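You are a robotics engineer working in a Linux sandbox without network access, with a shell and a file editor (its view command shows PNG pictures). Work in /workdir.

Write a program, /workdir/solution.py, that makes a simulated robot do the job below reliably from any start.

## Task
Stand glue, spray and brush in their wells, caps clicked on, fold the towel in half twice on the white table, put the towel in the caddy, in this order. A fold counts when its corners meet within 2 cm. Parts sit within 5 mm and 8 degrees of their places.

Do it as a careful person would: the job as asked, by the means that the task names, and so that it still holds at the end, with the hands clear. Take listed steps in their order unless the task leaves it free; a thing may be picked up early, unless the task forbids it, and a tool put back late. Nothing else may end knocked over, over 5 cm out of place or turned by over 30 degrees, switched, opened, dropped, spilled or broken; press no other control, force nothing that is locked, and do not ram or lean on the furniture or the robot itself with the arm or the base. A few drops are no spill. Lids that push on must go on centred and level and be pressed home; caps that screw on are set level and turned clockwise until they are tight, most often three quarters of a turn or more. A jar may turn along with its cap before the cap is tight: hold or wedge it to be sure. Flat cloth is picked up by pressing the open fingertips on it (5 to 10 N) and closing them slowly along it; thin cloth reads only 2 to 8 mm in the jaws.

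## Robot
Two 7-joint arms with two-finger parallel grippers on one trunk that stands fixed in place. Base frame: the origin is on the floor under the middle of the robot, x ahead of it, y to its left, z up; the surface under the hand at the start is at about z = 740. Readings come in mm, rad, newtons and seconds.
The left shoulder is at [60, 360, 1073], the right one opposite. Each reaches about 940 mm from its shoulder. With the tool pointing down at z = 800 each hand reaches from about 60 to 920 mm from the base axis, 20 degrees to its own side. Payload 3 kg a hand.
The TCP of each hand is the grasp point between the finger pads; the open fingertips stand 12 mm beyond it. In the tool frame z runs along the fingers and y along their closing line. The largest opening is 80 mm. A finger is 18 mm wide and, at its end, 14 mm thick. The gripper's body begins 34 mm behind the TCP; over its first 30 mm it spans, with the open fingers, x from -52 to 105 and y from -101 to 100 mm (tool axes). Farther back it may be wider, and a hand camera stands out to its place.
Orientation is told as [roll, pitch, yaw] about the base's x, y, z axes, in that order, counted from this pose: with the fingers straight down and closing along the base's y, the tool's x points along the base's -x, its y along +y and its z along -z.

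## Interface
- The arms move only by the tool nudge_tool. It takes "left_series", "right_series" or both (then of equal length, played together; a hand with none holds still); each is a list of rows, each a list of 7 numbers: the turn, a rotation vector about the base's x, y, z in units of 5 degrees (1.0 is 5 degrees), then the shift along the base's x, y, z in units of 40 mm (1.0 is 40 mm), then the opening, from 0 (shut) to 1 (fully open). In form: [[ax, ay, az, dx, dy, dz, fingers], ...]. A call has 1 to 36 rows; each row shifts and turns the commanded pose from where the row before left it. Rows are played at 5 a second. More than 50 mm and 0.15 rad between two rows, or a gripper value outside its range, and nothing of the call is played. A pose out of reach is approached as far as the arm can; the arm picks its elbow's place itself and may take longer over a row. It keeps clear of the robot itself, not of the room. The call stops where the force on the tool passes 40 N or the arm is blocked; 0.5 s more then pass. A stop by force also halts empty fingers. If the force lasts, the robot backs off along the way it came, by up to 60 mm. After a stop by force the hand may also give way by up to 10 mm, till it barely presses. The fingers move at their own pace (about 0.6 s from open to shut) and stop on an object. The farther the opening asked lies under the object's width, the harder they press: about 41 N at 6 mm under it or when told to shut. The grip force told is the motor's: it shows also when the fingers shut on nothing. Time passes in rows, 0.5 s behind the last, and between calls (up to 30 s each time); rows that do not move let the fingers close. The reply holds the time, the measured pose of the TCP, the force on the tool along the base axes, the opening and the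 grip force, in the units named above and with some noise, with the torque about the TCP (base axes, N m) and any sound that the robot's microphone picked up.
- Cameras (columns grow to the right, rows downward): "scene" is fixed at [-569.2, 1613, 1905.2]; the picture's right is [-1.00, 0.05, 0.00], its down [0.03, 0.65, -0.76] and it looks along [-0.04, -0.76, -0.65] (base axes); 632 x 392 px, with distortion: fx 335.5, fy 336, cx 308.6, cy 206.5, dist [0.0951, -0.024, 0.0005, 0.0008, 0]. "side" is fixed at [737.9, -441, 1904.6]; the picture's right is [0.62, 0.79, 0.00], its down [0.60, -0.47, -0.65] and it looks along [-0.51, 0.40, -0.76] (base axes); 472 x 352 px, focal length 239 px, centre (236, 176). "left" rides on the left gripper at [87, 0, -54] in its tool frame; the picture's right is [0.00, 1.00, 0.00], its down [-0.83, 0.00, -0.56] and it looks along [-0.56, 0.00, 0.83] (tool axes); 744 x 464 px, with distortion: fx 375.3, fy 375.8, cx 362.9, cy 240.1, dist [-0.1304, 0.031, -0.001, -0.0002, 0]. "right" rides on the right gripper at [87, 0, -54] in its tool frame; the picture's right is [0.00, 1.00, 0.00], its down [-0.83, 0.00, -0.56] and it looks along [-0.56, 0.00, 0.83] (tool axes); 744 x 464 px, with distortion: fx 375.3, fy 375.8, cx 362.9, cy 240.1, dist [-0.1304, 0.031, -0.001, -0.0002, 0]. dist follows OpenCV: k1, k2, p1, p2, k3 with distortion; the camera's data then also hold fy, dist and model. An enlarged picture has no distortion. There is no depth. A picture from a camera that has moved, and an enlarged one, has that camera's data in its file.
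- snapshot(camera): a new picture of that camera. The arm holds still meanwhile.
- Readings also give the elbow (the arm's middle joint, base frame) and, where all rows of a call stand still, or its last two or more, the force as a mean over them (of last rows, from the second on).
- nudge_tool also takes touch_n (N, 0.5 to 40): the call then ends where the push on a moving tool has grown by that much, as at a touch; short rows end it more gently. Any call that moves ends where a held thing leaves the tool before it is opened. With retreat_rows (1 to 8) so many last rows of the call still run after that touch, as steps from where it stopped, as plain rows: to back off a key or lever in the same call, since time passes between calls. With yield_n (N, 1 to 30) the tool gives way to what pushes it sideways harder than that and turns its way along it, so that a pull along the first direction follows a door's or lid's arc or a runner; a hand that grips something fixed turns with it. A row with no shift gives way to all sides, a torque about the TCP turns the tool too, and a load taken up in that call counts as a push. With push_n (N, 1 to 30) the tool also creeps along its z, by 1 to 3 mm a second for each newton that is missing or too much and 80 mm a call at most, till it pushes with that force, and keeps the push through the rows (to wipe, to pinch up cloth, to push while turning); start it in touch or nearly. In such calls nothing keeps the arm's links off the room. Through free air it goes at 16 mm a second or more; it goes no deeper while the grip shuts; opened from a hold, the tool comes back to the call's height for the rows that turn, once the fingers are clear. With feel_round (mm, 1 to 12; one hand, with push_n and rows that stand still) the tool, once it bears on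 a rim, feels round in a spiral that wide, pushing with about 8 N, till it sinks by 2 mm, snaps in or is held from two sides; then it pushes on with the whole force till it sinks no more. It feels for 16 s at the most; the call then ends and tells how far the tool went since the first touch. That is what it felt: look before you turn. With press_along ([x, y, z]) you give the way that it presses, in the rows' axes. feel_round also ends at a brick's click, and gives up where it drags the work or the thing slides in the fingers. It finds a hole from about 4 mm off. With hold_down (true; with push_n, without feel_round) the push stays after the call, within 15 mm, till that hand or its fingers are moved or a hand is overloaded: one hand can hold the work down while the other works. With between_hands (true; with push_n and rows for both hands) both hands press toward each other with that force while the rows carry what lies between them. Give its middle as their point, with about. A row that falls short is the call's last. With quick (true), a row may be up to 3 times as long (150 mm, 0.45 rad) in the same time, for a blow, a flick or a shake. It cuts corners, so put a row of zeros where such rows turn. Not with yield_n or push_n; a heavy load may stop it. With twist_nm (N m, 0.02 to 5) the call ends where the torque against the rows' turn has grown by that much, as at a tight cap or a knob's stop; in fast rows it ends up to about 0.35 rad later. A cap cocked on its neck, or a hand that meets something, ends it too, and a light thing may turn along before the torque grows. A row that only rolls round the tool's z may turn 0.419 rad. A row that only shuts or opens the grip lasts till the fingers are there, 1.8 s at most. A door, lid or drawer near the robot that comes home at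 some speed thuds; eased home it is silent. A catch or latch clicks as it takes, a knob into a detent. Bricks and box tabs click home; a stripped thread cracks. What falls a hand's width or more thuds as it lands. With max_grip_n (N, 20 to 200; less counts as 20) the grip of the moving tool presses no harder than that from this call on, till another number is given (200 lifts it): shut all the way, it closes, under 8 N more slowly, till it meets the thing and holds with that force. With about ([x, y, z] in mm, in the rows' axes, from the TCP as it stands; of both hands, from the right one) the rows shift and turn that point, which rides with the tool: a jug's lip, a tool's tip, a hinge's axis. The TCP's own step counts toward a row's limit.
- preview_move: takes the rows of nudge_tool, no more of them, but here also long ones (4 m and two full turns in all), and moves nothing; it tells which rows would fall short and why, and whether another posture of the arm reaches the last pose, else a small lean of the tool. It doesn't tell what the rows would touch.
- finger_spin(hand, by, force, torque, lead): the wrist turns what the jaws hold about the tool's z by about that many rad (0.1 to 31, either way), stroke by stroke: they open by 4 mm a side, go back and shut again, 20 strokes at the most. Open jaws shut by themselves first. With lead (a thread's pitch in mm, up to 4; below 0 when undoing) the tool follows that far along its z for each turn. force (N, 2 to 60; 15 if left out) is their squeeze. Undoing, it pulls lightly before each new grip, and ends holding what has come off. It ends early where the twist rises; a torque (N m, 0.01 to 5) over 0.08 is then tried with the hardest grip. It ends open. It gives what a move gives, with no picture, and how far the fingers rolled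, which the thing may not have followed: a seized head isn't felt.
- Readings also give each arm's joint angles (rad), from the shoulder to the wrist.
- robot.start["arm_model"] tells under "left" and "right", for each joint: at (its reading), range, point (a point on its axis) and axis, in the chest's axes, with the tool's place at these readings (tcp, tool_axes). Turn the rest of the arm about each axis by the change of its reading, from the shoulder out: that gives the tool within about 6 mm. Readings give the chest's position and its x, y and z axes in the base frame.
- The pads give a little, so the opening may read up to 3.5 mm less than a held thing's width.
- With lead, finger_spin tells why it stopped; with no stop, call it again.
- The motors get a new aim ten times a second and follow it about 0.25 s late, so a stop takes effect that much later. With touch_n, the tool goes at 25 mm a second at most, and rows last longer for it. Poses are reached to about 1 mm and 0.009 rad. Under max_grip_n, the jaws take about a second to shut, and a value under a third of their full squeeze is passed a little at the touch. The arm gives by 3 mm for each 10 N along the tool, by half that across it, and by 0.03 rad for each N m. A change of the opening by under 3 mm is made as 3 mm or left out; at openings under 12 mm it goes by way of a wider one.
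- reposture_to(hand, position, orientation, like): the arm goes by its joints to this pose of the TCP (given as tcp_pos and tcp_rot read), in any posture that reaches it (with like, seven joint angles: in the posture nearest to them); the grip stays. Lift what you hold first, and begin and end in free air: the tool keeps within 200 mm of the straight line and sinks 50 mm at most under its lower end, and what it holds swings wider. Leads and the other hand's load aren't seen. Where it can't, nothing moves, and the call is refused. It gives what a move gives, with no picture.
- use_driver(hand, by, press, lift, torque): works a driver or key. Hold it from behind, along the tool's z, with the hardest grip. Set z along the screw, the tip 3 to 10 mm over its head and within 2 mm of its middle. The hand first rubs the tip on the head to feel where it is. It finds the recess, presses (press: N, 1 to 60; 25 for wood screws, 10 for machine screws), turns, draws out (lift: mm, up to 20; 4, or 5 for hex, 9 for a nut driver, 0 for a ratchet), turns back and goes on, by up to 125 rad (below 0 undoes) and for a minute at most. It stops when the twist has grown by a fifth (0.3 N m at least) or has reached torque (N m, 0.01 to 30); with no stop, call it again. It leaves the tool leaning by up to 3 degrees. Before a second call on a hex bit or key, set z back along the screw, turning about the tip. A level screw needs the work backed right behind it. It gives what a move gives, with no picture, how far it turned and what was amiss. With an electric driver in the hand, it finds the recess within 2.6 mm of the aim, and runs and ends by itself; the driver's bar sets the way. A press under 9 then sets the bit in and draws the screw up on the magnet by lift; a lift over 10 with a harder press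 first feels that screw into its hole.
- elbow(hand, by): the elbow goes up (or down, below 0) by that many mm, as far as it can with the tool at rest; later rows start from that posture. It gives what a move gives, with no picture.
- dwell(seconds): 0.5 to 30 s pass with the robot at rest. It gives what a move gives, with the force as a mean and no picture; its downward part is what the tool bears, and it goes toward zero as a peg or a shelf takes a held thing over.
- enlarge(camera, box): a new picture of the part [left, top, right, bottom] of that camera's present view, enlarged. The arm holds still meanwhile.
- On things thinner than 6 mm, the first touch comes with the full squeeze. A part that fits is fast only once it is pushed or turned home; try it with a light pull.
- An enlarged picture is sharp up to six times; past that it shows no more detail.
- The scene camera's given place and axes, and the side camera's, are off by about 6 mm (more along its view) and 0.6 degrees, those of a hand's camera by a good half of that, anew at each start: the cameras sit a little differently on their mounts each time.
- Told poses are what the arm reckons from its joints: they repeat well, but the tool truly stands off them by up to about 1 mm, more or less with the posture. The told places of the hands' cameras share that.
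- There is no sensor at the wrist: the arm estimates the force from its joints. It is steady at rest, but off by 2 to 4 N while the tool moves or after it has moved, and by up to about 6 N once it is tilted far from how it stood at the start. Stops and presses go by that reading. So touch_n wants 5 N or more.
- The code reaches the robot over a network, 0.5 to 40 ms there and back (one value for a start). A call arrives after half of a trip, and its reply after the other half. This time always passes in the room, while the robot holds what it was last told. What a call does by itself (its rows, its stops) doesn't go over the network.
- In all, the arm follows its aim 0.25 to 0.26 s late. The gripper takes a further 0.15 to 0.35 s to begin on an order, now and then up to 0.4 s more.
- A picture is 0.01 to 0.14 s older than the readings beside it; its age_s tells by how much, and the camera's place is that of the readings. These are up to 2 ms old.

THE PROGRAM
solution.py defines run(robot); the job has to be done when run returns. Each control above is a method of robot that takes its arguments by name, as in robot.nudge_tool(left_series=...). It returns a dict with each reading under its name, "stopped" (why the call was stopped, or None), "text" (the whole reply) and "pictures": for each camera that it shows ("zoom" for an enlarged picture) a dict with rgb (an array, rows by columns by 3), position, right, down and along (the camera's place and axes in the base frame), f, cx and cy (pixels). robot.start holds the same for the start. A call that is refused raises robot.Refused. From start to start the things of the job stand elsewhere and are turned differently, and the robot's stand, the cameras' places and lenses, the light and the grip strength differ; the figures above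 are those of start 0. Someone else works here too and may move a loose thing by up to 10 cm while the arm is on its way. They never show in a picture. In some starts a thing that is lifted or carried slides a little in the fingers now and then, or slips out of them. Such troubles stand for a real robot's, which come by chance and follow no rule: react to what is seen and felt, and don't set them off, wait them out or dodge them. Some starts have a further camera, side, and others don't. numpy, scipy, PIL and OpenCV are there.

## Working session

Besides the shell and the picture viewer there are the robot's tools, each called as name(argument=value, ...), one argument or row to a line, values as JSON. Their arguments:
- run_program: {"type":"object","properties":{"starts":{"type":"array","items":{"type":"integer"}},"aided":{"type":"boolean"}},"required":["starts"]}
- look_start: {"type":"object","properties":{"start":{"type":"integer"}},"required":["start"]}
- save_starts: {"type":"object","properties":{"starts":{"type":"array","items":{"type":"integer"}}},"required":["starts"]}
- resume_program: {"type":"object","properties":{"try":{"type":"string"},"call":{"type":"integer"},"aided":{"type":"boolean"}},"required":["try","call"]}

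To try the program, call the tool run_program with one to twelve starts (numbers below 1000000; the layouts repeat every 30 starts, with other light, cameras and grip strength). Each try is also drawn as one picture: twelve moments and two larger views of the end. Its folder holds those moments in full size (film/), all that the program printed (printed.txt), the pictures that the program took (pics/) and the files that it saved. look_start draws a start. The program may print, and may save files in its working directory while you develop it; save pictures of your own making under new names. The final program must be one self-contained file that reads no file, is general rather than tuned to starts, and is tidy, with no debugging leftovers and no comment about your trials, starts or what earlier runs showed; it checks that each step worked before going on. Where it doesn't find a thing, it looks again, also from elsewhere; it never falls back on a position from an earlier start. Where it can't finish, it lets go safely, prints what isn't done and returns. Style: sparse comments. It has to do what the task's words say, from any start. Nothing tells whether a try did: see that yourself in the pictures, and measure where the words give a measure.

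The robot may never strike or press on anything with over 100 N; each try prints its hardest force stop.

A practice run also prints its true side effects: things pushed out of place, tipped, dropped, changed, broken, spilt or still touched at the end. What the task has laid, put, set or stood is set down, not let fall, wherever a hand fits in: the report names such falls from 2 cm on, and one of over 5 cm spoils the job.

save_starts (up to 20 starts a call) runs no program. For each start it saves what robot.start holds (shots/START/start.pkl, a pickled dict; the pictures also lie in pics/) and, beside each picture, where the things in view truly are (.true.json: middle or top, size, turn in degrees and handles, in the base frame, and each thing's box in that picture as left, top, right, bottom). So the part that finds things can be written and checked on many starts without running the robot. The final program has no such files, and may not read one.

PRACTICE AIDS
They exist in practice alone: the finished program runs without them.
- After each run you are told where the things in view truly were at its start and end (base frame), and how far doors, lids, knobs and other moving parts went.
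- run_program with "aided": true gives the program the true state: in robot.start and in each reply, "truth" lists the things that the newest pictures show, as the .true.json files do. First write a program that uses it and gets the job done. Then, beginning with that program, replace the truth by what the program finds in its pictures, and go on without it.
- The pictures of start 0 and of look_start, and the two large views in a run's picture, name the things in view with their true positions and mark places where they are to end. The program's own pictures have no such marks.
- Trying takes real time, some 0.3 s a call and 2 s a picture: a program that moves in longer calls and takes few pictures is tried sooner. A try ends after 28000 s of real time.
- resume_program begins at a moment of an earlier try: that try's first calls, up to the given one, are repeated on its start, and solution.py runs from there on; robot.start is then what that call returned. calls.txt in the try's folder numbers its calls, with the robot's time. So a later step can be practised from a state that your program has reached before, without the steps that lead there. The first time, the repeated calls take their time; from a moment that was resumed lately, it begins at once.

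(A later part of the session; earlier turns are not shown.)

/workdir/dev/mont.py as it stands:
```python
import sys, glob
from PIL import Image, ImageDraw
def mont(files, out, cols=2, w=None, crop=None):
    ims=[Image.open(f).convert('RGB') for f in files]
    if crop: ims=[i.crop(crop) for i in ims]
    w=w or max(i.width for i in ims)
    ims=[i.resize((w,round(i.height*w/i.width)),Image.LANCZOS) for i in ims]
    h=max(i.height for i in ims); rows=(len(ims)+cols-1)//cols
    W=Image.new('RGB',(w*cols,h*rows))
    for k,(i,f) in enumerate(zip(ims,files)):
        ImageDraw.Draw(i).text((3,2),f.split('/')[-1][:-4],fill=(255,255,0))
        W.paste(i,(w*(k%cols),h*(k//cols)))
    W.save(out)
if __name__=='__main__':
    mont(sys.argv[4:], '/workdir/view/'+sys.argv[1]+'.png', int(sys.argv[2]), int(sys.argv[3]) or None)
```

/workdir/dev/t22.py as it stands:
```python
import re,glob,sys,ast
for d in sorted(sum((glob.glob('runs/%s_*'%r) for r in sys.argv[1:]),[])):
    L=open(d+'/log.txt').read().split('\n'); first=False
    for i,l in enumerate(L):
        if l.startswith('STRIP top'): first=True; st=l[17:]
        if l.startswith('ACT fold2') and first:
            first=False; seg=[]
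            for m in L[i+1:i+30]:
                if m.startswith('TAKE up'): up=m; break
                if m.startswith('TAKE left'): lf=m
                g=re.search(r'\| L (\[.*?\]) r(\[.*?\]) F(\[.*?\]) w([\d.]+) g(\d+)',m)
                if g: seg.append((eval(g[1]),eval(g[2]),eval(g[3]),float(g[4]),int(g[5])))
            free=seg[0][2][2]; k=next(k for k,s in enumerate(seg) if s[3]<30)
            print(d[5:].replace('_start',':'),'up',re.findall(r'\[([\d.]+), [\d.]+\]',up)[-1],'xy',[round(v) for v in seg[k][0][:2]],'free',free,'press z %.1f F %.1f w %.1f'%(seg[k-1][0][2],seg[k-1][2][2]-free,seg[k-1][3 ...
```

run_program(
  starts=[49,57,40,52,59,60,61,62,64,67,72,74],
  aided=true,
)

```text
start 49: the program ran to its end; ended at 234 s after 128 calls; force stops 0; side effects: none; picture: runs/120_start49/film.png
truly, at the start (base frame, mm): glue stick middle [444.0, 283.0, 786.0], turned 163.0 degrees; bed spray middle [561.0, 248.0, 792.0], turned 163.0 degrees; nozzle brush middle [538.0, 378.0, 752.0], turned -107.0 degrees; glue cap middle [578.0, 305.0, 757.0], turned 163.0 degrees; spray cap middle [462.0, 340.0, 760.0], turned 163.0 degrees; towel middle [439.0, -152.0, 771.0], its own corners [[402.0, -170.0, 741.0], [477.0, -245.0, 746.0], [393.0, -159.0, 780.0], [476.0, -50.0, 741.0]], 18% lying open; white table top [646.0, -233.0, 740.0], turned -90.0 degrees; caddy top [520.0, 318.0, 744.0], turned 163.0 degrees; caddy middle [511.0, 289.0, 756.0], turned 163.0 degrees; box leaflet middle [935.0, 107.0, 873.0], turned -90.0 degrees; fan carrier middle [636.0, 589.0, 764.0], turned 0.0 degrees
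truly, at the end (base frame, mm): glue stick middle [444.0, 283.0, 786.0], turned 163.0 degrees; bed spray middle [561.0, 248.0, 792.0], turned 163.0 degrees; nozzle brush middle [538.0, 378.0, 752.0], turned -107.0 degrees; glue cap middle [578.0, 305.0, 757.0], turned 163.0 degrees; spray cap middle [462.0, 340.0, 760.0], turned 163.0 degrees; towel middle [496.0, -40.0, 745.0], its own corners [[441.0, 46.0, 754.0], [414.0, 29.0, 741.0], [437.0, 43.0, 762.0], [444.0, 44.0, 741.0]], 26% lying open; white table top [646.0, -233.0, 740.0], turned -90.0 degrees; caddy top [520.0, 318.0, 744.0], turned 163.0 degrees; caddy middle [511.0, 289.0, 756.0], turned 163.0 degrees; fan carrier middle [636.0, 589.0, 764.0], turned 0.0 degrees

start 57: the program ran to its end; ended at 167 s after 92 calls; force stops 0; side effects: none; picture: runs/120_start57/film.png
truly, at the start (base frame, mm): glue stick middle [562.0, 199.0, 786.0], turned 104.0 degrees; bed spray middle [591.0, 81.0, 792.0], turned 104.0 degrees; nozzle brush middle [691.0, 167.0, 752.0], turned -166.0 degrees; glue cap middle [649.0, 95.0, 757.0], turned 104.0 degrees; spray cap middle [620.0, 214.0, 760.0], turned 104.0 degrees; towel middle [445.0, -292.0, 770.0], its own corners [[398.0, -308.0, 746.0], [449.0, -404.0, 741.0], [388.0, -350.0, 753.0], [472.0, -174.0, 741.0]], 18% lying open; white table top [646.0, -333.0, 740.0], turned -90.0 degrees; caddy top [630.0, 152.0, 744.0], turned 104.0 degrees; caddy middle [601.0, 145.0, 756.0], turned 104.0 degrees; fan carrier middle [636.0, 489.0, 764.0], turned 0.0 degrees
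truly, at the end (base frame, mm): glue stick middle [562.0, 199.0, 786.0], turned 104.0 degrees; bed spray middle [591.0, 81.0, 792.0], turned 104.0 degrees; nozzle brush middle [691.0, 167.0, 752.0], turned -166.0 degrees; glue cap middle [649.0, 95.0, 757.0], turned 104.0 degrees; spray cap middle [620.0, 214.0, 760.0], turned 104.0 degrees; towel middle [509.0, -156.0, 744.0], its own corners [[433.0, -77.0, 744.0], [428.0, -84.0, 745.0], [446.0, -77.0, 747.0], [455.0, -76.0, 741.0]], 26% lying open; white table top [646.0, -333.0, 740.0], turned -90.0 degrees; caddy top [630.0, 152.0, 744.0], turned 104.0 degrees; caddy middle [601.0, 145.0, 756.0], turned 104.0 degrees; fan carrier middle [636.0, 489.0, 764.0], turned 0.0 degrees

start 40: the program ran to its end; ended at 160 s after 96 calls; force stops 0; side effects: none; picture: runs/120_start40/film.png
truly, at the start (base frame, mm): glue stick middle [442.0, 255.0, 786.0], turned 174.0 degrees; bed spray middle [563.0, 241.0, 792.0], turned 174.0 degrees; nozzle brush middle [517.0, 365.0, 752.0], turned -96.0 degrees; glue cap middle [570.0, 301.0, 757.0], turned 174.0 degrees; spray cap middle [448.0, 315.0, 760.0], turned 174.0 degrees; towel middle [415.0, -184.0, 766.0], its own corners [[367.0, -192.0, 743.0], [421.0, -284.0, 741.0], [340.0, -222.0, 761.0], [466.0, -83.0, 741.0]], 18% lying open; white table top [646.0, -183.0, 740.0], turned -90.0 degrees; caddy top [509.0, 303.0, 744.0], turned 174.0 degrees; caddy middle [506.0, 273.0, 756.0], turned 174.0 degrees; fan carrier middle [636.0, 639.0, 764.0], turned 0.0 degrees
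truly, at the end (base frame, mm): glue stick middle [442.0, 255.0, 786.0], turned 174.0 degrees; bed spray middle [563.0, 241.0, 792.0], turned 174.0 degrees; nozzle brush middle [517.0, 365.0, 752.0], turned -96.0 degrees; glue cap middle [570.0, 301.0, 757.0], turned 174.0 degrees; spray cap middle [448.0, 315.0, 760.0], turned 174.0 degrees; towel middle [508.0, -35.0, 746.0], its own corners [[426.0, 35.0, 741.0], [427.0, 35.0, 743.0], [427.0, 36.0, 745.0], [441.0, 32.0, 741.0]], 24% lying open; white table top [646.0, -183.0, 740.0], turned -90.0 degrees; caddy top [509.0, 303.0, 744.0], turned 174.0 degrees; caddy middle [506.0, 273.0, 756.0], turned 174.0 degrees; winder leaflet middle [935.0, -293.0, 873.0], turned -90.0 degrees; box leaflet middle [935.0, 157.0, 873.0], turned -90.0 degrees

start 52: the program ran to its end; ended at 216 s after 115 calls; force stops 0; side effects: none; picture: runs/120_start52/film.png
truly, at the start (base frame, mm): glue stick middle [558.0, 316.0, 786.0], turned 84.0 degrees; bed spray middle [546.0, 195.0, 792.0], turned 84.0 degrees; nozzle brush middle [669.0, 242.0, 752.0], turned 174.0 degrees; glue cap middle [605.0, 189.0, 757.0], turned 84.0 degrees; spray cap middle [618.0, 310.0, 760.0], turned 84.0 degrees; towel middle [452.0, -137.0, 764.0], its own corners [[407.0, -148.0, 746.0], [473.0, -218.0, 754.0], [385.0, -176.0, 741.0], [451.0, -22.0, 741.0]], 18% lying open; white table top [646.0, -183.0, 740.0], turned -90.0 degrees; caddy top [607.0, 249.0, 744.0], turned 84.0 degrees; caddy middle [577.0, 252.0, 756.0], turned 84.0 degrees; fan carrier middle [636.0, 639.0, 764.0], turned 0.0 degrees; box leaflet middle [935.0, 157.0, 873.0], turned -90.0 degrees
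truly, at the end (base frame, mm): glue stick middle [558.0, 316.0, 786.0], turned 84.0 degrees; bed spray middle [546.0, 195.0, 792.0], turned 84.0 degrees; nozzle brush middle [669.0, 242.0, 752.0], turned 174.0 degrees; glue cap middle [605.0, 189.0, 757.0], turned 84.0 degrees; spray cap middle [618.0, 310.0, 760.0], turned 84.0 degrees; towel middle [497.0, -18.0, 745.0], its own corners [[444.0, 65.0, 741.0], [440.0, 62.0, 762.0], [425.0, 63.0, 746.0], [435.0, 65.0, 741.0]], 26% lying open; white table top [646.0, -183.0, 740.0], turned -90.0 degrees; caddy top [607.0, 249.0, 744.0], turned 84.0 degrees; caddy middle [577.0, 252.0, 756.0], turned 84.0 degrees

start 59: the program ran to its end; ended at 177 s after 97 calls; force stops 0; side effects: none; picture: runs/120_start59/film.png
truly, at the start (base frame, mm): glue stick middle [438.0, 171.0, 786.0], turned 155.0 degrees; bed spray middle [549.0, 120.0, 792.0], turned 155.0 degrees; nozzle brush middle [544.0, 252.0, 752.0], turned -115.0 degrees; glue cap middle [574.0, 175.0, 757.0], turned 155.0 degrees; spray cap middle [463.0, 226.0, 760.0], turned 155.0 degrees; towel middle [450.0, -352.0, 766.0], its own corners [[404.0, -378.0, 741.0], [497.0, -454.0, 752.0], [414.0, -400.0, 792.0], [424.0, -220.0, 741.0]], 23% lying open; white table top [646.0, -333.0, 740.0], turned -90.0 degrees; caddy top [517.0, 195.0, 744.0], turned 155.0 degrees; fan carrier middle [636.0, 489.0, 764.0], turned 0.0 degrees; caddy middle [505.0, 168.0, 756.0], turned 155.0 degrees
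truly, at the end (base frame, mm): glue stick middle [438.0, 171.0, 786.0], turned 155.0 degrees; bed spray middle [549.0, 120.0, 792.0], turned 155.0 degrees; nozzle brush middle [544.0, 252.0, 752.0], turned -115.0 degrees; glue cap middle [574.0, 175.0, 757.0], turned 155.0 degrees; spray cap middle [463.0, 226.0, 760.0], turned 155.0 degrees; towel middle [501.0, -168.0, 744.0], its own corners [[433.0, -89.0, 750.0], [432.0, -92.0, 760.0], [447.0, -80.0, 741.0], [436.0, -84.0, 746.0]], 26% lying open; white table top [646.0, -333.0, 740.0], turned -90.0 degrees; caddy top [517.0, 195.0, 744.0], turned 155.0 degrees; caddy middle [505.0, 168.0, 756.0], turned 155.0 degrees; fan carrier middle [636.0, 489.0, 764.0], turned 0.0 degrees

start 60: the program ran to its end; ended at 165 s after 96 calls; force stops 0; side effects: none; picture: runs/120_start60/film.png
truly, at the start (base frame, mm): glue stick middle [535.0, 191.0, 786.0], turned 7.0 degrees; bed spray middle [413.0, 177.0, 792.0], turned 7.0 degrees; nozzle brush middle [487.0, 67.0, 752.0], turned 97.0 degrees; glue cap middle [421.0, 117.0, 757.0], turned 7.0 degrees; spray cap middle [542.0, 132.0, 760.0], turned 7.0 degrees; towel middle [480.0, -156.0, 765.0], its own corners [[434.0, -187.0, 760.0], [498.0, -250.0, 758.0], [407.0, -207.0, 741.0], [508.0, -67.0, 741.0]], 18% lying open; white table top [646.0, -183.0, 740.0], turned -90.0 degrees; caddy top [480.0, 129.0, 744.0], turned 7.0 degrees; caddy middle [476.0, 159.0, 756.0], turned 7.0 degrees; winder leaflet middle [935.0, -293.0, 873.0], turned -90.0 degrees
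truly, at the end (base frame, mm): glue stick middle [535.0, 191.0, 786.0], turned 7.0 degrees; bed spray middle [413.0, 177.0, 792.0], turned 7.0 degrees; nozzle brush middle [487.0, 67.0, 752.0], turned 97.0 degrees; glue cap middle [421.0, 117.0, 757.0], turned 7.0 degrees; spray cap middle [542.0, 132.0, 760.0], turned 7.0 degrees; towel middle [500.0, -62.0, 744.0], its own corners [[429.0, 11.0, 757.0], [430.0, 9.0, 756.0], [436.0, 12.0, 762.0], [446.0, 14.0, 741.0]], 26% lying open; white table top [646.0, -183.0, 740.0], turned -90.0 degrees; caddy top [480.0, 129.0, 744.0], turned 7.0 degrees; caddy middle [476.0, 159.0, 756.0], turned 7.0 degrees

start 61: the program ran to its end; ended at 259 s after 144 calls; force stops 0; side effects: none; picture: runs/120_start61/film.png
truly, at the start (base frame, mm): glue stick middle [380.0, 237.0, 786.0], turned 127.0 degrees; bed spray middle [453.0, 139.0, 792.0], turned 127.0 degrees; nozzle brush middle [512.0, 257.0, 752.0], turned -143.0 degrees; glue cap middle [501.0, 175.0, 757.0], turned 127.0 degrees; spray cap middle [428.0, 273.0, 760.0], turned 127.0 degrees; towel middle [453.0, -236.0, 766.0], its own corners [[401.0, -241.0, 749.0], [463.0, -329.0, 748.0], [393.0, -293.0, 767.0], [478.0, -121.0, 741.0]], 20% lying open; white table top [646.0, -233.0, 740.0], turned -90.0 degrees; caddy top [461.0, 220.0, 744.0], turned 127.0 degrees; caddy middle [437.0, 202.0, 756.0], turned 127.0 degrees; fan carrier middle [636.0, 589.0, 764.0], turned 0.0 degrees
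truly, at the end (base frame, mm): glue stick middle [380.0, 237.0, 786.0], turned 127.0 degrees; bed spray middle [453.0, 139.0, 792.0], turned 127.0 degrees; nozzle brush middle [512.0, 257.0, 752.0], turned -143.0 degrees; glue cap middle [501.0, 175.0, 757.0], turned 127.0 degrees; spray cap middle [428.0, 273.0, 760.0], turned 127.0 degrees; towel middle [502.0, -49.0, 746.0], its own corners [[413.0, 24.0, 745.0], [438.0, 25.0, 741.0], [435.0, 25.0, 748.0], [451.0, 34.0, 749.0]], 26% lying open; white table top [646.0, -233.0, 740.0], turned -90.0 degrees; caddy top [461.0, 220.0, 744.0], turned 127.0 degrees; caddy middle [437.0, 202.0, 756.0], turned 127.0 degrees; fan carrier middle [636.0, 589.0, 764.0], turned 0.0 degrees

start 62: the program ran to its end; ended at 283 s after 132 calls; force stops 0; side effects: none; picture: runs/120_start62/film.png
truly, at the start (base frame, mm): glue stick middle [455.0, 82.0, 786.0], turned -133.0 degrees; bed spray middle [538.0, 171.0, 792.0], turned -133.0 degrees; nozzle brush middle [412.0, 208.0, 752.0], turned -43.0 degrees; glue cap middle [495.0, 212.0, 757.0], turned -133.0 degrees; spray cap middle [411.0, 123.0, 760.0], turned -133.0 degrees; towel middle [454.0, -276.0, 763.0], its own corners [[396.0, -277.0, 752.0], [459.0, -368.0, 749.0], [410.0, -301.0, 795.0], [470.0, -143.0, 741.0]], 25% lying open; white table top [646.0, -333.0, 740.0], turned -90.0 degrees; caddy top [457.0, 165.0, 744.0], turned -133.0 degrees; caddy middle [479.0, 144.0, 756.0], turned -133.0 degrees; fan carrier middle [636.0, 489.0, 764.0], turned 0.0 degrees; winder leaflet middle [935.0, -443.0, 873.0], turned -90.0 degrees
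truly, at the end (base frame, mm): glue stick middle [455.0, 82.0, 786.0], turned -133.0 degrees; bed spray middle [538.0, 171.0, 792.0], turned -133.0 degrees; nozzle brush middle [412.0, 208.0, 752.0], turned -43.0 degrees; glue cap middle [495.0, 212.0, 757.0], turned -133.0 degrees; spray cap middle [411.0, 123.0, 760.0], turned -133.0 degrees; towel middle [578.0, -309.0, 742.0], its own corners [[679.0, -472.0, 747.0], [690.0, -171.0, 743.0], [439.0, -138.0, 741.0], [415.0, -451.0, 741.0]], 90% lying open; white table top [646.0, -333.0, 740.0], turned -90.0 degrees; caddy top [457.0, 165.0, 744.0], turned -133.0 degrees; winder leaflet middle [935.0, -443.0, 873.0], turned -90.0 degrees; box leaflet middle [935.0, 7.0, 873.0], turned -90.0 degrees; caddy middle [479.0, 144.0, 756.0], turned -133.0 degrees; teal t-shirt middle [750.0, -802.0, 775.0], its own corners (two of the hem, then the upper outer ends) [[775.0, -862.0, 741.0], [727.0, -811.0, 741.0], [761.0, -694.0, 741.0], [789.0, -778.0, 741.0]], the middle of its top edge [772.0, -786.0, 816.0], 17% lying open; folded teal t-shirt middle [470.0, -787.0, 750.0], turned -91.0 degrees; folded teal t-shirt middle [461.0, -791.0, 771.0], turned -89.0 degrees

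start 64: the program ran to its end; ended at 213 s after 114 calls; force stops 0; side effects: none; picture: runs/120_start64/film.png
truly, at the start (base frame, mm): glue stick middle [444.0, 26.0, 786.0], turned -97.0 degrees; bed spray middle [459.0, 147.0, 792.0], turned -97.0 degrees; nozzle brush middle [335.0, 102.0, 752.0], turned -7.0 degrees; glue cap middle [400.0, 154.0, 757.0], turned -97.0 degrees; spray cap middle [384.0, 33.0, 760.0], turned -97.0 degrees; towel middle [459.0, -289.0, 765.0], its own corners [[409.0, -304.0, 744.0], [484.0, -377.0, 757.0], [405.0, -321.0, 810.0], [448.0, -155.0, 741.0]], 23% lying open; white table top [646.0, -333.0, 740.0], turned -90.0 degrees; caddy top [397.0, 94.0, 744.0], turned -97.0 degrees; caddy middle [427.0, 90.0, 756.0], turned -97.0 degrees; fan carrier middle [636.0, 489.0, 764.0], turned 0.0 degrees
truly, at the end (base frame, mm): glue stick middle [444.0, 26.0, 786.0], turned -97.0 degrees; bed spray middle [459.0, 147.0, 792.0], turned -97.0 degrees; nozzle brush middle [335.0, 102.0, 752.0], turned -7.0 degrees; glue cap middle [400.0, 154.0, 757.0], turned -97.0 degrees; spray cap middle [384.0, 33.0, 760.0], turned -97.0 degrees; towel middle [509.0, -200.0, 747.0], its own corners [[493.0, -102.0, 741.0], [448.0, -135.0, 763.0], [416.0, -137.0, 741.0], [437.0, -123.0, 741.0]], 26% lying open; white table top [646.0, -333.0, 740.0], turned -90.0 degrees; caddy top [397.0, 94.0, 744.0], turned -97.0 degrees; caddy middle [427.0, 90.0, 756.0], turned -97.0 degrees; fan carrier middle [636.0, 489.0, 764.0], turned 0.0 degrees

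start 67: the program ran to its end; ended at 214 s after 115 calls; force stops 0; side effects: none; picture: runs/120_start67/film.png
truly, at the start (base frame, mm): glue stick middle [396.0, 247.0, 786.0], turned 165.0 degrees; bed spray middle [513.0, 215.0, 792.0], turned 165.0 degrees; nozzle brush middle [487.0, 345.0, 752.0], turned -105.0 degrees; glue cap middle [529.0, 273.0, 757.0], turned 165.0 degrees; spray cap middle [411.0, 305.0, 760.0], turned 165.0 degrees; towel middle [466.0, -181.0, 764.0], its own corners [[390.0, -194.0, 743.0], [476.0, -263.0, 741.0], [424.0, -212.0, 795.0], [479.0, -82.0, 741.0]], 23% lying open; white table top [646.0, -183.0, 740.0], turned -90.0 degrees; caddy top [470.0, 284.0, 744.0], turned 165.0 degrees; caddy middle [462.0, 255.0, 756.0], turned 165.0 degrees; fan carrier middle [636.0, 639.0, 764.0], turned 0.0 degrees
truly, at the end (base frame, mm): glue stick middle [396.0, 247.0, 786.0], turned 165.0 degrees; bed spray middle [513.0, 215.0, 792.0], turned 165.0 degrees; nozzle brush middle [487.0, 345.0, 752.0], turned -105.0 degrees; glue cap middle [529.0, 273.0, 757.0], turned 165.0 degrees; spray cap middle [411.0, 305.0, 760.0], turned 165.0 degrees; towel middle [495.0, -70.0, 744.0], its own corners [[414.0, 1.0, 750.0], [436.0, 15.0, 750.0], [439.0, 17.0, 741.0], [432.0, 9.0, 755.0]], 27% lying open; white table top [646.0, -183.0, 740.0], turned -90.0 degrees; caddy top [470.0, 284.0, 744.0], turned 165.0 degrees; caddy middle [462.0, 255.0, 756.0], turned 165.0 degrees

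start 72: the program ran to its end; ended at 205 s after 113 calls; force stops 0; side effects: none; picture: runs/120_start72/film.png
truly, at the start (base frame, mm): glue stick middle [477.0, 154.0, 786.0], turned -128.0 degrees; bed spray middle [551.0, 250.0, 792.0], turned -128.0 degrees; nozzle brush middle [422.0, 275.0, 752.0], turned -38.0 degrees; glue cap middle [504.0, 287.0, 757.0], turned -128.0 degrees; spray cap middle [429.0, 190.0, 760.0], turned -128.0 degrees; towel middle [514.0, -253.0, 767.0], its own corners [[471.0, -273.0, 744.0], [550.0, -341.0, 757.0], [459.0, -308.0, 757.0], [521.0, -135.0, 741.0]], 19% lying open; white table top [696.0, -283.0, 740.0], turned -90.0 degrees; caddy top [471.0, 236.0, 744.0], turned -128.0 degrees; caddy middle [495.0, 218.0, 756.0], turned -128.0 degrees; fan carrier middle [686.0, 539.0, 764.0], turned 0.0 degrees
truly, at the end (base frame, mm): glue stick middle [477.0, 154.0, 786.0], turned -128.0 degrees; bed spray middle [551.0, 250.0, 792.0], turned -128.0 degrees; nozzle brush middle [422.0, 275.0, 752.0], turned -38.0 degrees; glue cap middle [504.0, 287.0, 757.0], turned -128.0 degrees; spray cap middle [429.0, 190.0, 760.0], turned -128.0 degrees; towel middle [501.0, -125.0, 743.0], its own corners [[427.0, -52.0, 744.0], [430.0, -51.0, 742.0], [431.0, -47.0, 741.0], [429.0, -51.0, 746.0]], 24% lying open; white table top [696.0, -283.0, 740.0], turned -90.0 degrees; caddy top [471.0, 236.0, 744.0], turned -128.0 degrees; caddy middle [495.0, 218.0, 756.0], turned -128.0 degrees; winder leaflet middle [985.0, -393.0, 873.0], turned -90.0 degrees; fan carrier middle [686.0, 539.0, 764.0], turned 0.0 degrees

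start 74: the program ran to its end; ended at 175 s after 98 calls; force stops 0; side effects: none; picture: runs/120_start74/film.png
truly, at the start (base frame, mm): glue stick middle [600.0, 228.0, 786.0], turned 69.0 degrees; bed spray middle [556.0, 114.0, 792.0], turned 69.0 degrees; nozzle brush middle [688.0, 127.0, 752.0], turned 159.0 degrees; glue cap middle [612.0, 92.0, 757.0], turned 69.0 degrees; spray cap middle [656.0, 206.0, 760.0], turned 69.0 degrees; towel middle [466.0, -280.0, 767.0], its own corners [[411.0, -286.0, 742.0], [460.0, -381.0, 743.0], [428.0, -291.0, 805.0], [494.0, -153.0, 741.0]], 22% lying open; white table top [646.0, -233.0, 740.0], turned -90.0 degrees; caddy top [629.0, 150.0, 744.0], turned 69.0 degrees; caddy middle [601.0, 161.0, 756.0], turned 69.0 degrees; fan carrier middle [636.0, 589.0, 764.0], turned 0.0 degrees
truly, at the end (base frame, mm): glue stick middle [600.0, 228.0, 786.0], turned 69.0 degrees; bed spray middle [556.0, 114.0, 792.0], turned 69.0 degrees; nozzle brush middle [688.0, 127.0, 752.0], turned 159.0 degrees; glue cap middle [612.0, 92.0, 757.0], turned 69.0 degrees; spray cap middle [656.0, 206.0, 760.0], turned 69.0 degrees; towel middle [510.0, -118.0, 745.0], its own corners [[444.0, -38.0, 747.0], [446.0, -42.0, 741.0], [425.0, -53.0, 742.0], [429.0, -54.0, 741.0]], 25% lying open; white table top [646.0, -233.0, 740.0], turned -90.0 degrees; caddy top [629.0, 150.0, 744.0], turned 69.0 degrees; caddy middle [601.0, 161.0, 756.0], turned 69.0 degrees; fan carrier middle [636.0, 589.0, 764.0], turned 0.0 degrees
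```

```bash
cd /workdir; for d in runs/120_*; do echo "== ${d##*start} $(grep ^VAR $d/log.txt)"; grep -E "^(STRIP|TAKE|REL hang|REL PACKET|FOLDED 2|EVEN|CRASH)" $d/log.txt | tail -n +2 | cut -c1-140; done; python3 dev/mont.py a 8 250 $(for d in runs/120_*; do ls $d/pic_*[LR].jpg 2>/dev/null; done)
```

```text
== 40 VAR 7 e
STRIP top-bottom [[1, -6, 1], [1, 1, 2]]
TAKE shut [[5, 30, 3], [6, 31, 1], [-2, 35, 3], [0, 31, 3]] [4.1, 3.8] [13, 10]
TAKE up [[0, 37, 3], [0, 37, 1], [-3, 35, 3], [-2, 31, 2]] [3.8, 3.5] [-1, -1]
REL hang spread 42 / 43 [[4, -2, 41], [-4, 2, 47], [-20, 6, 50], [20, -8, 57]] [3.5, 3.5]
REL PACKET spread 15 / 15 [[-1, 0, 1], [0, 0, 3], [0, 1, 5], [14, -3, 1]] [30.2, 30.5]
EVEN [158.3 162. ] 0 1.6 slack 0.5
FOLDED 2 True True
== 49 VAR 6 d
STRIP top-bottom [[8, -12, 6], [3, 2, 12]]
TAKE shut [[-14, 39, 9], [-7, 30, 1], [-11, 44, 6], [-12, 46, 1]] [3.8, 3.8] [11, 11]
TAKE up [[-15, 40, 10], [-7, 30, 1], [-12, 42, 7], [-13, 43, 1]] [3.8, 3.8] [1, 0]
REL hang spread 33 / 40 [[8, 7, 55], [-8, -9, 33], [-20, 3, 55], [12, -3, 67]] [3.8, 3.5]
REL PACKET spread 34 / 34 [[2, 2, 14], [-25, -14, 1], [-2, 0, 22], [5, 0, 1]] [29.8, 29.4]
EVEN [163.9 172.3] 28 1.8 slack 0.8
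FOLDED 2 False False
== 52 VAR 2 d
STRIP top-bottom [[2, -1, 2], [3, 8, 14]]
TAKE shut [[-12, 41, 18], [-10, 34, 4], [-13, 43, 3], [-13, 43, 1]] [4.2, 4.2] [12, 11]
TAKE up [[-17, 47, 18], [-15, 40, 4], [-13, 39, 3], [-14, 40, 1]] [4.2, 3.9] [-1, 1]
REL hang spread 42 / 44 [[9, -1, 55], [-33, 1, 63], [-9, 3, 48], [9, -4, 51]] [3.9, 4.2]
REL PACKET spread 19 / 22 [[6, 1, 1], [2, -2, 22], [-12, -1, 6], [-2, 1, 1]] [29.9, 30.2]
EVEN [159.6 162. ] 14 2.8 slack 0.7
FOLDED 2 True False
== 57 VAR 8 a
STRIP top-bottom [[1, -3, 5], [3, 2, 3]]
TAKE right [[28, 10, 4], [29, 9, 1], [30, 12, 6], [30, 11, 1]] [79.9, 4.4] [0, -2]
TAKE shut [[5, 48, 4], [9, 41, 1], [0, 59, 7], [1, 58, 1]] [3.7, 4.4] [9, -2]
TAKE up [[0, 54, 4], [7, 41, 1], [2, 51, 7], [3, 50, 1]] [3.7, 4.4] [-1, 0]
REL hang spread 32 / 35 [[2, 0, 50], [-2, -4, 47], [-22, 6, 74], [8, 0, 71]] [3.7, 4.4]
REL PACKET spread 28 / 28 [[-6, 0, 4], [-12, -7, 5], [6, 0, 7], [16, 1, 1]] [30.3, 30.3]
EVEN [160.8 170.8] 9 3.1 slack 0.6
FOLDED 2 False False
== 59 VAR 9 b
STRIP top-bottom [[0, -4, 6], [7, -2, 11]]
TAKE right [[16, 3, 16], [16, 2, 6], [16, 3, 7], [16, 4, 1]] [79.9, 4.0] [0, -1]
TAKE shut [[-6, 37, 15], [-5, 37, 5], [-5, 50, 7], [-4, 51, 1]] [5.4, 4.0] [9, 0]
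TAKE up [[-9, 39, 15], [-8, 38, 6], [-8, 46, 7], [-7, 46, 1]] [5.0, 4.0] [-3, -1]
REL hang spread 52 / 53 [[-7, 2, 51], [-28, -12, 52], [20, 7, 62], [7, -2, 50]] [5.0, 4.0]
REL PACKET spread 19 / 27 [[-2, -2, 10], [-2, -6, 20], [12, 6, 1], [2, 2, 6]] [29.9, 29.9]
EVEN [161.1 164.1] 17 2.2 slack 0.6
FOLDED 2 True False
== 60 VAR 1 b
STRIP top-bottom [[0, -7, 11], [1, 0, 2]]
TAKE right [[17, 3, 3], [16, 3, 1], [18, 3, 12], [18, 3, 1]] [80.0, 3.8] [1, -2]
TAKE shut [[-3, 41, 3], [-3, 41, 1], [-7, 54, 10], [-7, 47, 1]] [6.1, 3.8] [13, -1]
TAKE up [[-5, 42, 3], [-5, 41, 1], [-7, 51, 12], [-7, 43, 1]] [5.2, 3.8] [0, -1]
REL hang spread 31 / 36 [[2, 4, 50], [-2, -4, 51], [-10, -4, 56], [19, 7, 74]] [5.2, 3.6]
REL PACKET spread 17 / 24 [[-4, 0, 17], [-3, -2, 16], [3, 0, 22], [13, 2, 1]] [30.2, 29.8]
EVEN [161.6 161.7] 56 1.8 slack 0.5
FOLDED 2 True False
== 61 VAR 10 d
STRIP top-bottom [[7, -15, 2], [13, -15, -6]]
TAKE shut [[-15, 41, 10], [-17, 40, 1], [-11, 41, 3], [-13, 39, 1]] [5.6, 7.3] [14, 10]
TAKE up [[-20, 48, 10], [-22, 46, 1], [-7, 34, 3], [-8, 31, 1]] [5.6, 5.2] [-1, 0]
REL hang spread 32 / 41 [[4, 2, 28], [5, -7, 55], [-27, -2, 54], [-4, 11, 66]] [5.2, 2.1]
REL PACKET spread 39 / 39 [[-24, -1, 5], [2, 0, 1], [-2, 0, 8], [14, 9, 9]] [29.7, 30.1]
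EVEN [163.  164.4] 40 4.0 slack 0.9
FOLDED 2 True False
== 62 VAR 4 a
== 64 VAR 3 e
STRIP top-bottom [[-1, -2, 13], [8, 10, 16]]
TAKE shut [[4, 30, 17], [5, 29, 1], [-4, 41, 7], [-1, 40, 1]] [8.0, 6.5] [13, 14]
TAKE up [[3, 31, 17], [4, 29, 1], [-20, 59, 10], [-7, 43, 2]] [5.2, 6.2] [0, -2]
REL hang spread 67 / 75 [[19, 32, 92], [-36, -6, 69], [-14, -6, 36], [14, 6, 47]] [4.2, 6.0]
REL PACKET spread 85 / 85 [[50, 27, 1], [6, -6, 23], [-26, -8, 1], [-6, 6, 1]] [30.2, 30.0]
EVEN [170.6 179.3] 25 5.8 slack 0.7
FOLDED 2 False False
== 67 VAR 5 b
STRIP top-bottom [[0, 2, 2], [1, 3, 2]]
TAKE right [[18, 1, 8], [18, 1, 7], [17, 3, 2], [15, 3, 1]] [80.0, 3.9] [-1, 1]
TAKE shut [[-4, 40, 10], [-2, 34, 7], [-5, 47, 3], [-5, 46, 1]] [8.2, 3.9] [13, 1]
TAKE up [[-3, 37, 12], [-1, 31, 7], [-5, 40, 3], [-5, 39, 1]] [3.5, 3.9] [-2, 0]
REL hang spread 42 / 43 [[-4, -2, 39], [4, 2, 51], [30, 10, 60], [-8, -10, 50]] [3.5, 3.9]
REL PACKET spread 30 / 31 [[-20, -11, 10], [2, 3, 10], [5, 5, 1], [-2, -3, 15]] [29.6, 30.0]
EVEN [166.5 169.2] 25 4.0 slack 0.7
FOLDED 2 False False
== 72 VAR 11 e
STRIP top-bottom [[-1, 5, 1], [1, 3, 2]]
TAKE shut [[4, 33, 3], [4, 33, 1], [0, 37, 2], [0, 38, 1]] [4.8, 4.9] [10, 10]
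TAKE up [[1, 36, 3], [1, 36, 1], [0, 37, 2], [0, 37, 1]] [4.8, 4.8] [-2, -1]
REL hang spread 19 / 19 [[0, -1, 43], [0, -7, 45], [14, 3, 45], [-6, 1, 48]] [4.8, 4.8]
REL PACKET spread 6 / 7 [[-2, -1, 4], [0, 0, 2], [2, 4, 1], [0, 0, 6]] [29.6, 29.6]
EVEN [159.9 161.1] 8 2.0 slack 0.7
FOLDED 2 True True
== 74 VAR 0 a
STRIP top-bottom [[0, -3, 1], [2, -3, 1]]
TAKE right [[27, 6, 2], [26, 6, 1], [29, 10, 6], [30, 10, 5]] [80.0, 6.2] [0, 0]
TAKE shut [[0, 47, 3], [2, 47, 1], [4, 48, 6], [4, 48, 5]] [6.1, 6.2] [12, 0]
TAKE up [[-6, 55, 3], [-3, 54, 1], [8, 38, 7], [8, 39, 6]] [5.2, 6.2] [-1, -2]
REL hang spread 45 / 48 [[-33, 8, 65], [-4, -2, 64], [4, 2, 43], [11, -2, 48]] [4.2, 6.0]
REL PACKET spread 24 / 25 [[8, 10, 7], [10, 6, 1], [-12, -6, 2], [-8, -6, 1]] [30.2, 29.8]
EVEN [161.3 171.2] 25 5.0 slack 0.6
FOLDED 2 False False
```

View /workdir/view/a.png

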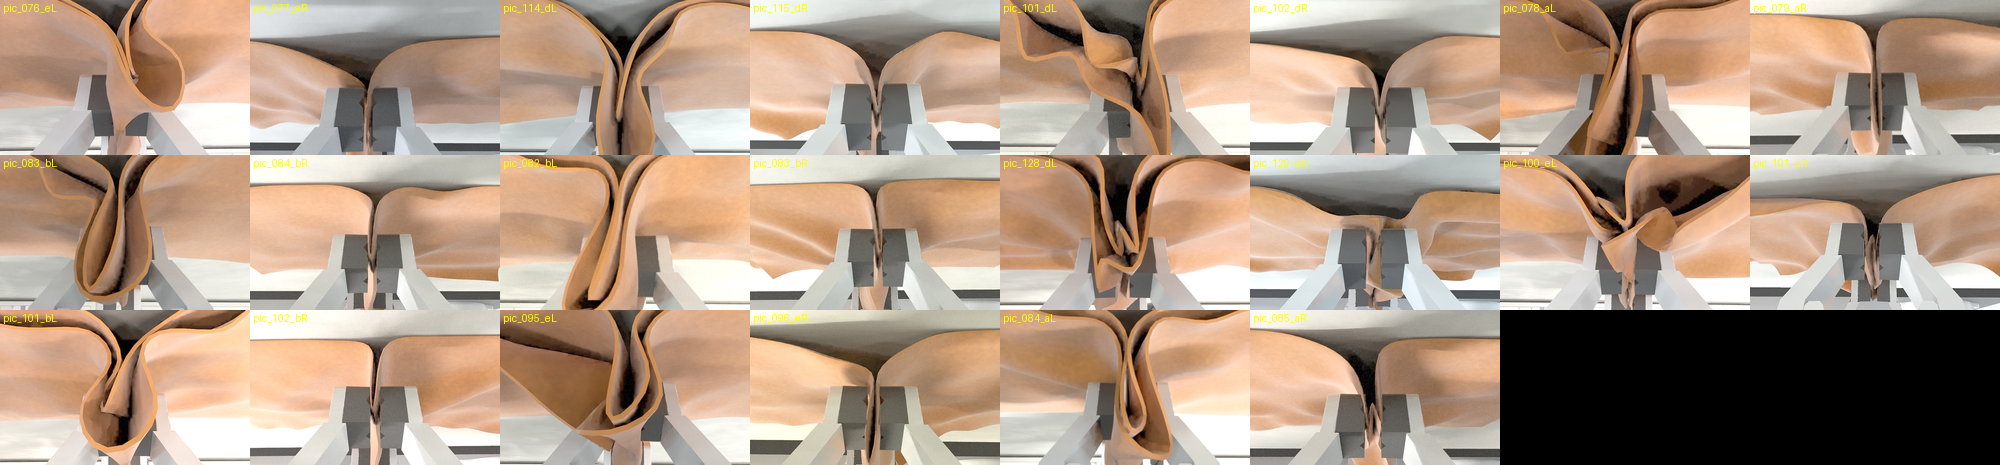

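```bash
cd /workdir; head -c 600 runs/120_start72/calls.txt; echo; for s in 72 40 67; do echo == $s; awk '/STRIP top/{f=1} f' runs/120_start$s/log.txt | grep -E "^#[0-9]+ nudge" | sed -n '4,14p' | cut -c1-210; done; python3 dev/t22.py 118 117 | cut -c1-200
```

```text
1 1.1 s dwell
2 1.1 s snapshot
3 4.2 s nudge_tool
4 7.2 s nudge_tool
5 8.2 s dwell
6 8.2 s snapshot
7 8.7 s preview_move
8 12.7 s nudge_tool
9 13.6 s nudge_tool
10 14.3 s nudge_tool
11 16.2 s nudge_tool
12 17.3 s nudge_tool
13 20.2 s nudge_tool
14 22.7 s nudge_tool
15 23.4 s nudge_tool
16 28.6 s nudge_tool
17 31.9 s nudge_tool
18 33.8 s nudge_tool
19 34.9 s nudge_tool
20 39.2 s nudge_tool
21 40.3 s nudge_tool
22 43.2 s nudge_tool
23 45.5 s nudge_tool
24 46.5 s dwell
25 46.6 s snapshot
26 47.0 s preview_move
27 50.9 s nudge_tool
28 52.0 s nudge_tool
29 52.7 s nudge_tool
30 54.8 s nudge_tool
31 
== 72
#85 nudge_tool w4.7 t166.1 | L [451.3, -129.3, 765.1] r[0, -19, 0] F[0.4, -0.6, 1.1] w79.6 g0 | R [556.6, -131.9, 768.3] r[0, -19, 180] F[-0.9, -0.5, -0.3] w80.0 g0
#86 nudge_tool w2.6 t167.2 | R [556.4, -129.2, 756.6] r[0, -19, 180] F[-1.5, -1.5, 3.5] w80.0 g0
#87 nudge_tool w2.5 t167.9 | R [557.1, -129.4, 756.5] r[0, -19, -180] F[-3.6, -0.5, 8.5] w80.0 g0
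#88 nudge_tool w2.4 t168.7 | R [557.4, -129.0, 756.5] r[0, -19, 180] F[-3.6, -2.2, 10.9] w80.0 g0
#89 nudge_tool w3.0 t169.6 | L [449.2, -131.2, 756.5] r[0, -19, 0] F[2.2, 1.3, 6.2] w79.6 g0
#90 nudge_tool w1.9 t170.3 | L [449.6, -131.5, 756.4] r[0, -19, 0] F[0.6, 2.9, 11.2] w79.6 g0
#91 nudge_tool w14.4 t176.0 | L [449.7, -131.7, 756.4] r[0, -19, 1] F[1.8, -0.8, 10.3] w4.8 g20 | R [557.8, -128.3, 756.6] r[0, -19, 180] F[-2.3, -1.0, 10.5] w4.9 g18
#93 nudge_tool w3.3 t177.1 | L [450.7, -129.2, 771.9] r[0, -19, 1] F[0.3, -0.6, -1.6] w4.8 g19 | R [556.1, -131.1, 775.3] r[0, -19, 180] F[0.2, -0.1, -1.4] w4.8 g17
#97 nudge_tool w18.9 t183.1 | L [481.9, -88.9, 926.6] r[0, -19, -89] F[-0.4, -3.5, 0.2] w4.8 g19 | R [480.3, -197.2, 930.4] r[0, -19, 90] F[-1.0, 4.3, -1.6] w4.8 g17
#100 nudge_tool w25.0 t191.0 | L [551.7, -88.5, 759.4] r[0, -19, -90] F[0.9, -0.7, 0.1] w4.6 g20 | R [550.5, -197.5, 762.4] r[0, -19, 90] F[-1.4, 2.0, 0.2] w4.6 g16
#102 nudge_tool w5.4 t192.1 | L [551.7, -88.6, 759.4] r[0, -19, -90] F[1.5, -0.1, -0.5] w29.6 g0 | R [550.5, -197.6, 762.4] r[0, -19, 90] F[-1.3, 0.8, 0.0] w29.6 g0
== 40
#66 nudge_tool w2.0 t119.8 | L [449.7, -67.7, 767.3] r[0, -19, -1] F[-1.1, 1.2, 1.2] w79.9 g0 | R [556.4, -67.6, 766.9] r[0, -19, 180] F[-1.9, 2.4, 1.0] w79.7 g0
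#67 nudge_tool w1.4 t120.9 | R [556.2, -69.2, 756.2] r[0, -19, 180] F[-2.8, 0.6, 5.0] w79.7 g0
#68 nudge_tool w1.4 t121.6 | R [556.2, -69.2, 756.0] r[0, -19, 180] F[-3.8, 0.1, 12.0] w79.9 g0
#69 nudge_tool w2.0 t122.7 | L [448.2, -68.9, 756.7] r[0, -19, -1] F[0.5, 2.2, 5.2] w79.9 g0
#70 nudge_tool w1.5 t123.4 | L [448.2, -68.9, 756.6] r[0, -19, -1] F[1.2, 2.4, 9.9] w79.9 g0
#71 nudge_tool w1.3 t124.1 | L [448.3, -68.9, 756.5] r[0, -19, -1] F[0.2, 4.1, 15.1] w79.9 g0
#72 nudge_tool w8.6 t127.6 | L [448.1, -71.0, 756.6] r[0, -19, -1] F[0.4, -0.1, 13.3] w4.1 g26 | R [556.6, -68.7, 756.1] r[0, -19, 179] F[-3.1, 1.8, 10.2] w3.8 g26
#74 nudge_tool w2.9 t128.6 | L [449.0, -68.0, 773.5] r[0, -19, -1] F[-1.1, 1.7, -1.4] w3.8 g25 | R [555.7, -68.2, 772.8] r[0, -19, 179] F[-1.0, 2.7, -0.8] w3.5 g26
#78 nudge_tool w17.7 t134.9 | L [480.9, 0.4, 929.6] r[0, -19, -90] F[-0.3, -0.5, 0.1] w3.5 g24 | R [480.5, -105.4, 929.2] r[0, -19, 90] F[-1.7, 0.4, 2.1] w3.5 g26 J[1.5, 0.0, -1.0] E-307
#81 nudge_tool w24.9 t142.7 | L [551.1, 1.0, 761.5] r[0, -19, -90] F[-1.6, 0.5, 3.5] w3.2 g24 | R [551.3, -105.6, 760.6] r[0, -19, 90] F[-2.3, 1.3, 0.7] w3.5 g26
#83 nudge_tool w3.7 t144.0 | L [550.9, 1.1, 761.4] r[0, -19, -90] F[-1.0, 0.6, 1.6] w30.2 g0 | R [551.1, -105.6, 760.6] r[0, -19, 90] F[-2.7, 1.2, 1.1] w30.5 g0
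== 67
#88 nudge_tool w2.3 t177.7 | L [449.9, -90.6, 766.7] r[0, -19, -1] F[0.0, -0.4, -0.7] w80.0 g0 | R [558.3, -92.2, 766.6] r[0, -19, 179] F[-0.5, 2.1, 1.6] w41.0 g0
#89 nudge_tool w1.2 t178.7 | R [556.5, -92.2, 756.2] r[0, -19, 179] F[0.2, 2.8, 1.7] w41.0 g0
#90 nudge_tool w1.3 t179.4 | R [556.9, -92.0, 756.2] r[0, -19, 179] F[-2.2, 2.2, 13.0] w41.0 g1
#91 nudge_tool w4.9 t181.7 | R [557.9, -91.3, 756.0] r[0, -19, 179] F[0.9, 4.1, 11.2] w3.5 g34
#92 nudge_tool w2.8 t182.8 | R [555.9, -92.3, 769.5] r[0, -19, 179] F[-0.9, 4.3, 1.2] w3.9 g22
#94 nudge_tool w2.2 t183.8 | L [449.0, -91.3, 756.8] r[0, -19, 0] F[0.2, 1.4, 4.2] w80.0 g0
#95 nudge_tool w1.5 t184.5 | L [449.2, -91.5, 756.7] r[0, -19, 0] F[-0.2, 1.9, 8.8] w80.0 g0
#96 nudge_tool w1.5 t185.3 | L [449.3, -91.7, 756.7] r[0, -19, 0] F[-0.4, 2.3, 11.4] w80.0 g0
#97 nudge_tool w9.7 t188.7 | L [449.3, -92.2, 756.7] r[0, -19, 0] F[0.0, 2.6, 12.7] w8.2 g8
#99 nudge_tool w2.6 t189.7 | L [450.3, -90.9, 773.1] r[0, -19, 0] F[2.3, -0.4, -1.5] w3.5 g18 | R [557.7, -92.3, 774.1] r[0, -19, 179] F[-3.8, 3.2, 0.0] w3.9 g22
#103 nudge_tool w19.2 t195.9 | L [481.5, -40.6, 928.9] r[0, -19, -90] F[0.0, -0.5, -1.9] w3.5 g18 J[-0.3, 0.4, 1.0] E340 | R [481.1, -147.5, 929.6] r[0, -19, 90] F[1.2, 3.6, -1.2] w3.9 g22
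117:49 up 1 xy [447, -69] free 2.3 press z 756.7 F 12.4 w 41.0 shut z 757.0 F 8.8 w 3.5 g22 [0, -19, 0] [[3, 21, 13], [3, 21, 1]] [0, -3, 11]
117:54 up 6.8 xy [450, -231] free 0.8 press z 756.3 F 11.8 w 43.4 shut z 756.5 F 8.7 w 7.4 g4 [0, -19, 0] [[6, 22, 7], [5, 22, 5]] [-1, 2, 2]
117:56 up 4.4 xy [486, -213] free 1.0 press z 756.7 F 10.5 w 41.1 shut z 756.8 F 10.8 w 4.4 g21 [0, -19, 1] [[4, 25, 4], [4, 26, 1]] [-1, -1, 5]
117:62 up 0 xy [451, -215] free 1.2 press z 756.0 F 11.4 w 43.6 shut z 756.1 F 10.4 w 4.4 g18 [0, -19, 0] [[3, 24, 5], [3, 24, 3]] [1, -1, 2]
117:64 up 4.0 xy [450, -223] free 0.1 press z 756.2 F 12.2 w 41.0 shut z 756.2 F 10.4 w 4.2 g22 [0, -18, 0] [[4, 24, 6], [4, 24, 5]] [1, -1, 2]
118:66 up 2.2 xy [448, -193] free 1.0 press z 756.7 F 10.6 w 40.6 shut z 756.5 F 9.0 w 2.2 g26 [0, -19, 0] [[5, 25, 6], [5, 24, 5]] [-1, 1, 4]
118:66 up 4.0 xy [449, -192] free -0.2 press z 756.4 F 10.8 w 41.2 shut z 756.3 F 11.8 w 4.0 g26 [0, -19, 1] [[3, 25, 9], [4, 25, 1]] [4, 3, 8]
118:67 up 4.3 xy [451, -154] free 0.0 press z 756.5 F 10.2 w 41.0 shut z 756.7 F 9.9 w 4.3 g22 [-1, -19, 1] [[6, 25, 7], [6, 24, 5]] [1, -3, 2]
118:68 up 2.2 xy [491, -272] free 2.4 press z 756.1 F 12.4 w 41.1 shut z 756.3 F 10.4 w 2.2 g20 [0, -19, 1] [[4, 23, 6], [3, 23, 5]] [-1, 1, 2]
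118:68 up 4.4 xy [489, -274] free 1.4 press z 756.1 F 10.0 w 41.1 shut z 756.1 F 8.0 w 4.4 g22 [-1, -19, 1] [[0, 27, 11], [0, 27, 3]] [0, 0, 7]
118:69 up 1 xy [450, -72] free 0.9 press z 756.5 F 10.8 w 40.9 shut z 756.5 F 10.4 w 2.9 g22 [0, -19, 0] [[3, 23, 6], [2, 23, 1]] [-2, -3, 4]
118:69 up 1 xy [450, -72] free 2.4 press z 756.4 F 12.1 w 40.9 shut z 756.4 F 12.5 w 2.9 g23 [-1, -19, 0] [[5, 23, 3], [6, 23, 1]] [1, -3, 2]
118:69 up 2 xy [449, -73] free 1.9 press z 756.4 F 10.2 w 41.2 shut z 756.3 F 11.0 w 2.9 g23 [0, -19, 1] [[2, 24, 5], [2, 24, 6]] [0, -6, 0]
118:70 up 2.2 xy [450, -126] free 0.2 press z 756.4 F 12.8 w 41.1 shut z 756.4 F 10.1 w 5.5 g4 [0, -19, 0] [[6, 19, 9], [7, 15, 1]] [2, -7, 5]
118:70 up 0 xy [449, -131] free -0.3 press z 756.3 F 10.3 w 40.7 shut z 756.6 F 10.2 w 4.4 g22 [0, -19, 0] [[4, 26, 8], [4, 26, 6]] [-1, 4, 2]
118:71 up 1 xy [448, -132] free 2.1 press z 756.6 F 11.0 w 40.6 shut z 757.3 F 11.7 w 3.5 g36 [-1, -19, 1] [[5, 20, 3], [4, 20, 1]] [-2, 3, 2]
118:72 up 4.2 xy [450, -191] free -0.6 press z 756.5 F 11.3 w 41.0 shut z 756.5 F 11.1 w 4.2 g21 [0, -19, 0] [[4, 25, 7], [5, 25, 1]] [0, 2, 8]
118:74 up 4.3 xy [448, -149] free 0.4 press z 756.7 F 12.0 w 41.1 shut z 756.6 F 11.1 w 4.3 g20 [0, -19, 1] [[3, 23, 6], [2, 24, 4]] [-2, -5, 1]
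118:75 up 1 xy [449, -213] free 1.3 press z 756.5 F 11.8 w 40.6 shut z 756.6 F 12.2 w 3.2 g22 [0, -19, -1] [[6, 24, 3], [5, 25, 1]] [2, -2, 2]
118:75 up 0 xy [451, -210] free 3.3 press z 756.4 F 11.0 w 41.0 shut z 756.6 F 9.6 w 2.9 g22 [0, -19, -1] [[2, 24, 3], [3, 24, 1]] [1, 1, 2]
118:75 up 2 xy [451, -212] free 5.0 press z 756.1 F 11.2 w 40.6 shut z 756.4 F 10.0 w 3.5 g22 [0, -19, 0] [[3, 28, 7], [2, 28, 2]] [-1, -7, 6]
118:77 up 2 xy [486, -261] free 1.2 press z 756.4 F 11.0 w 41.0 shut z 756.7 F 11.3 w 3.0 g22 [0, -19, 0] [[3, 25, 3], [2, 24, 1]] [0, -3, 2]
118:77 up 2.7 xy [486, -264] free -1.3 press z 756.7 F 10.2 w 41.0 shut z 757.1 F 11.1 w 3.0 g22 [-1, -19, 0] [[7, 23, 8], [7, 22, 6]] [-12, 15, 3]
```

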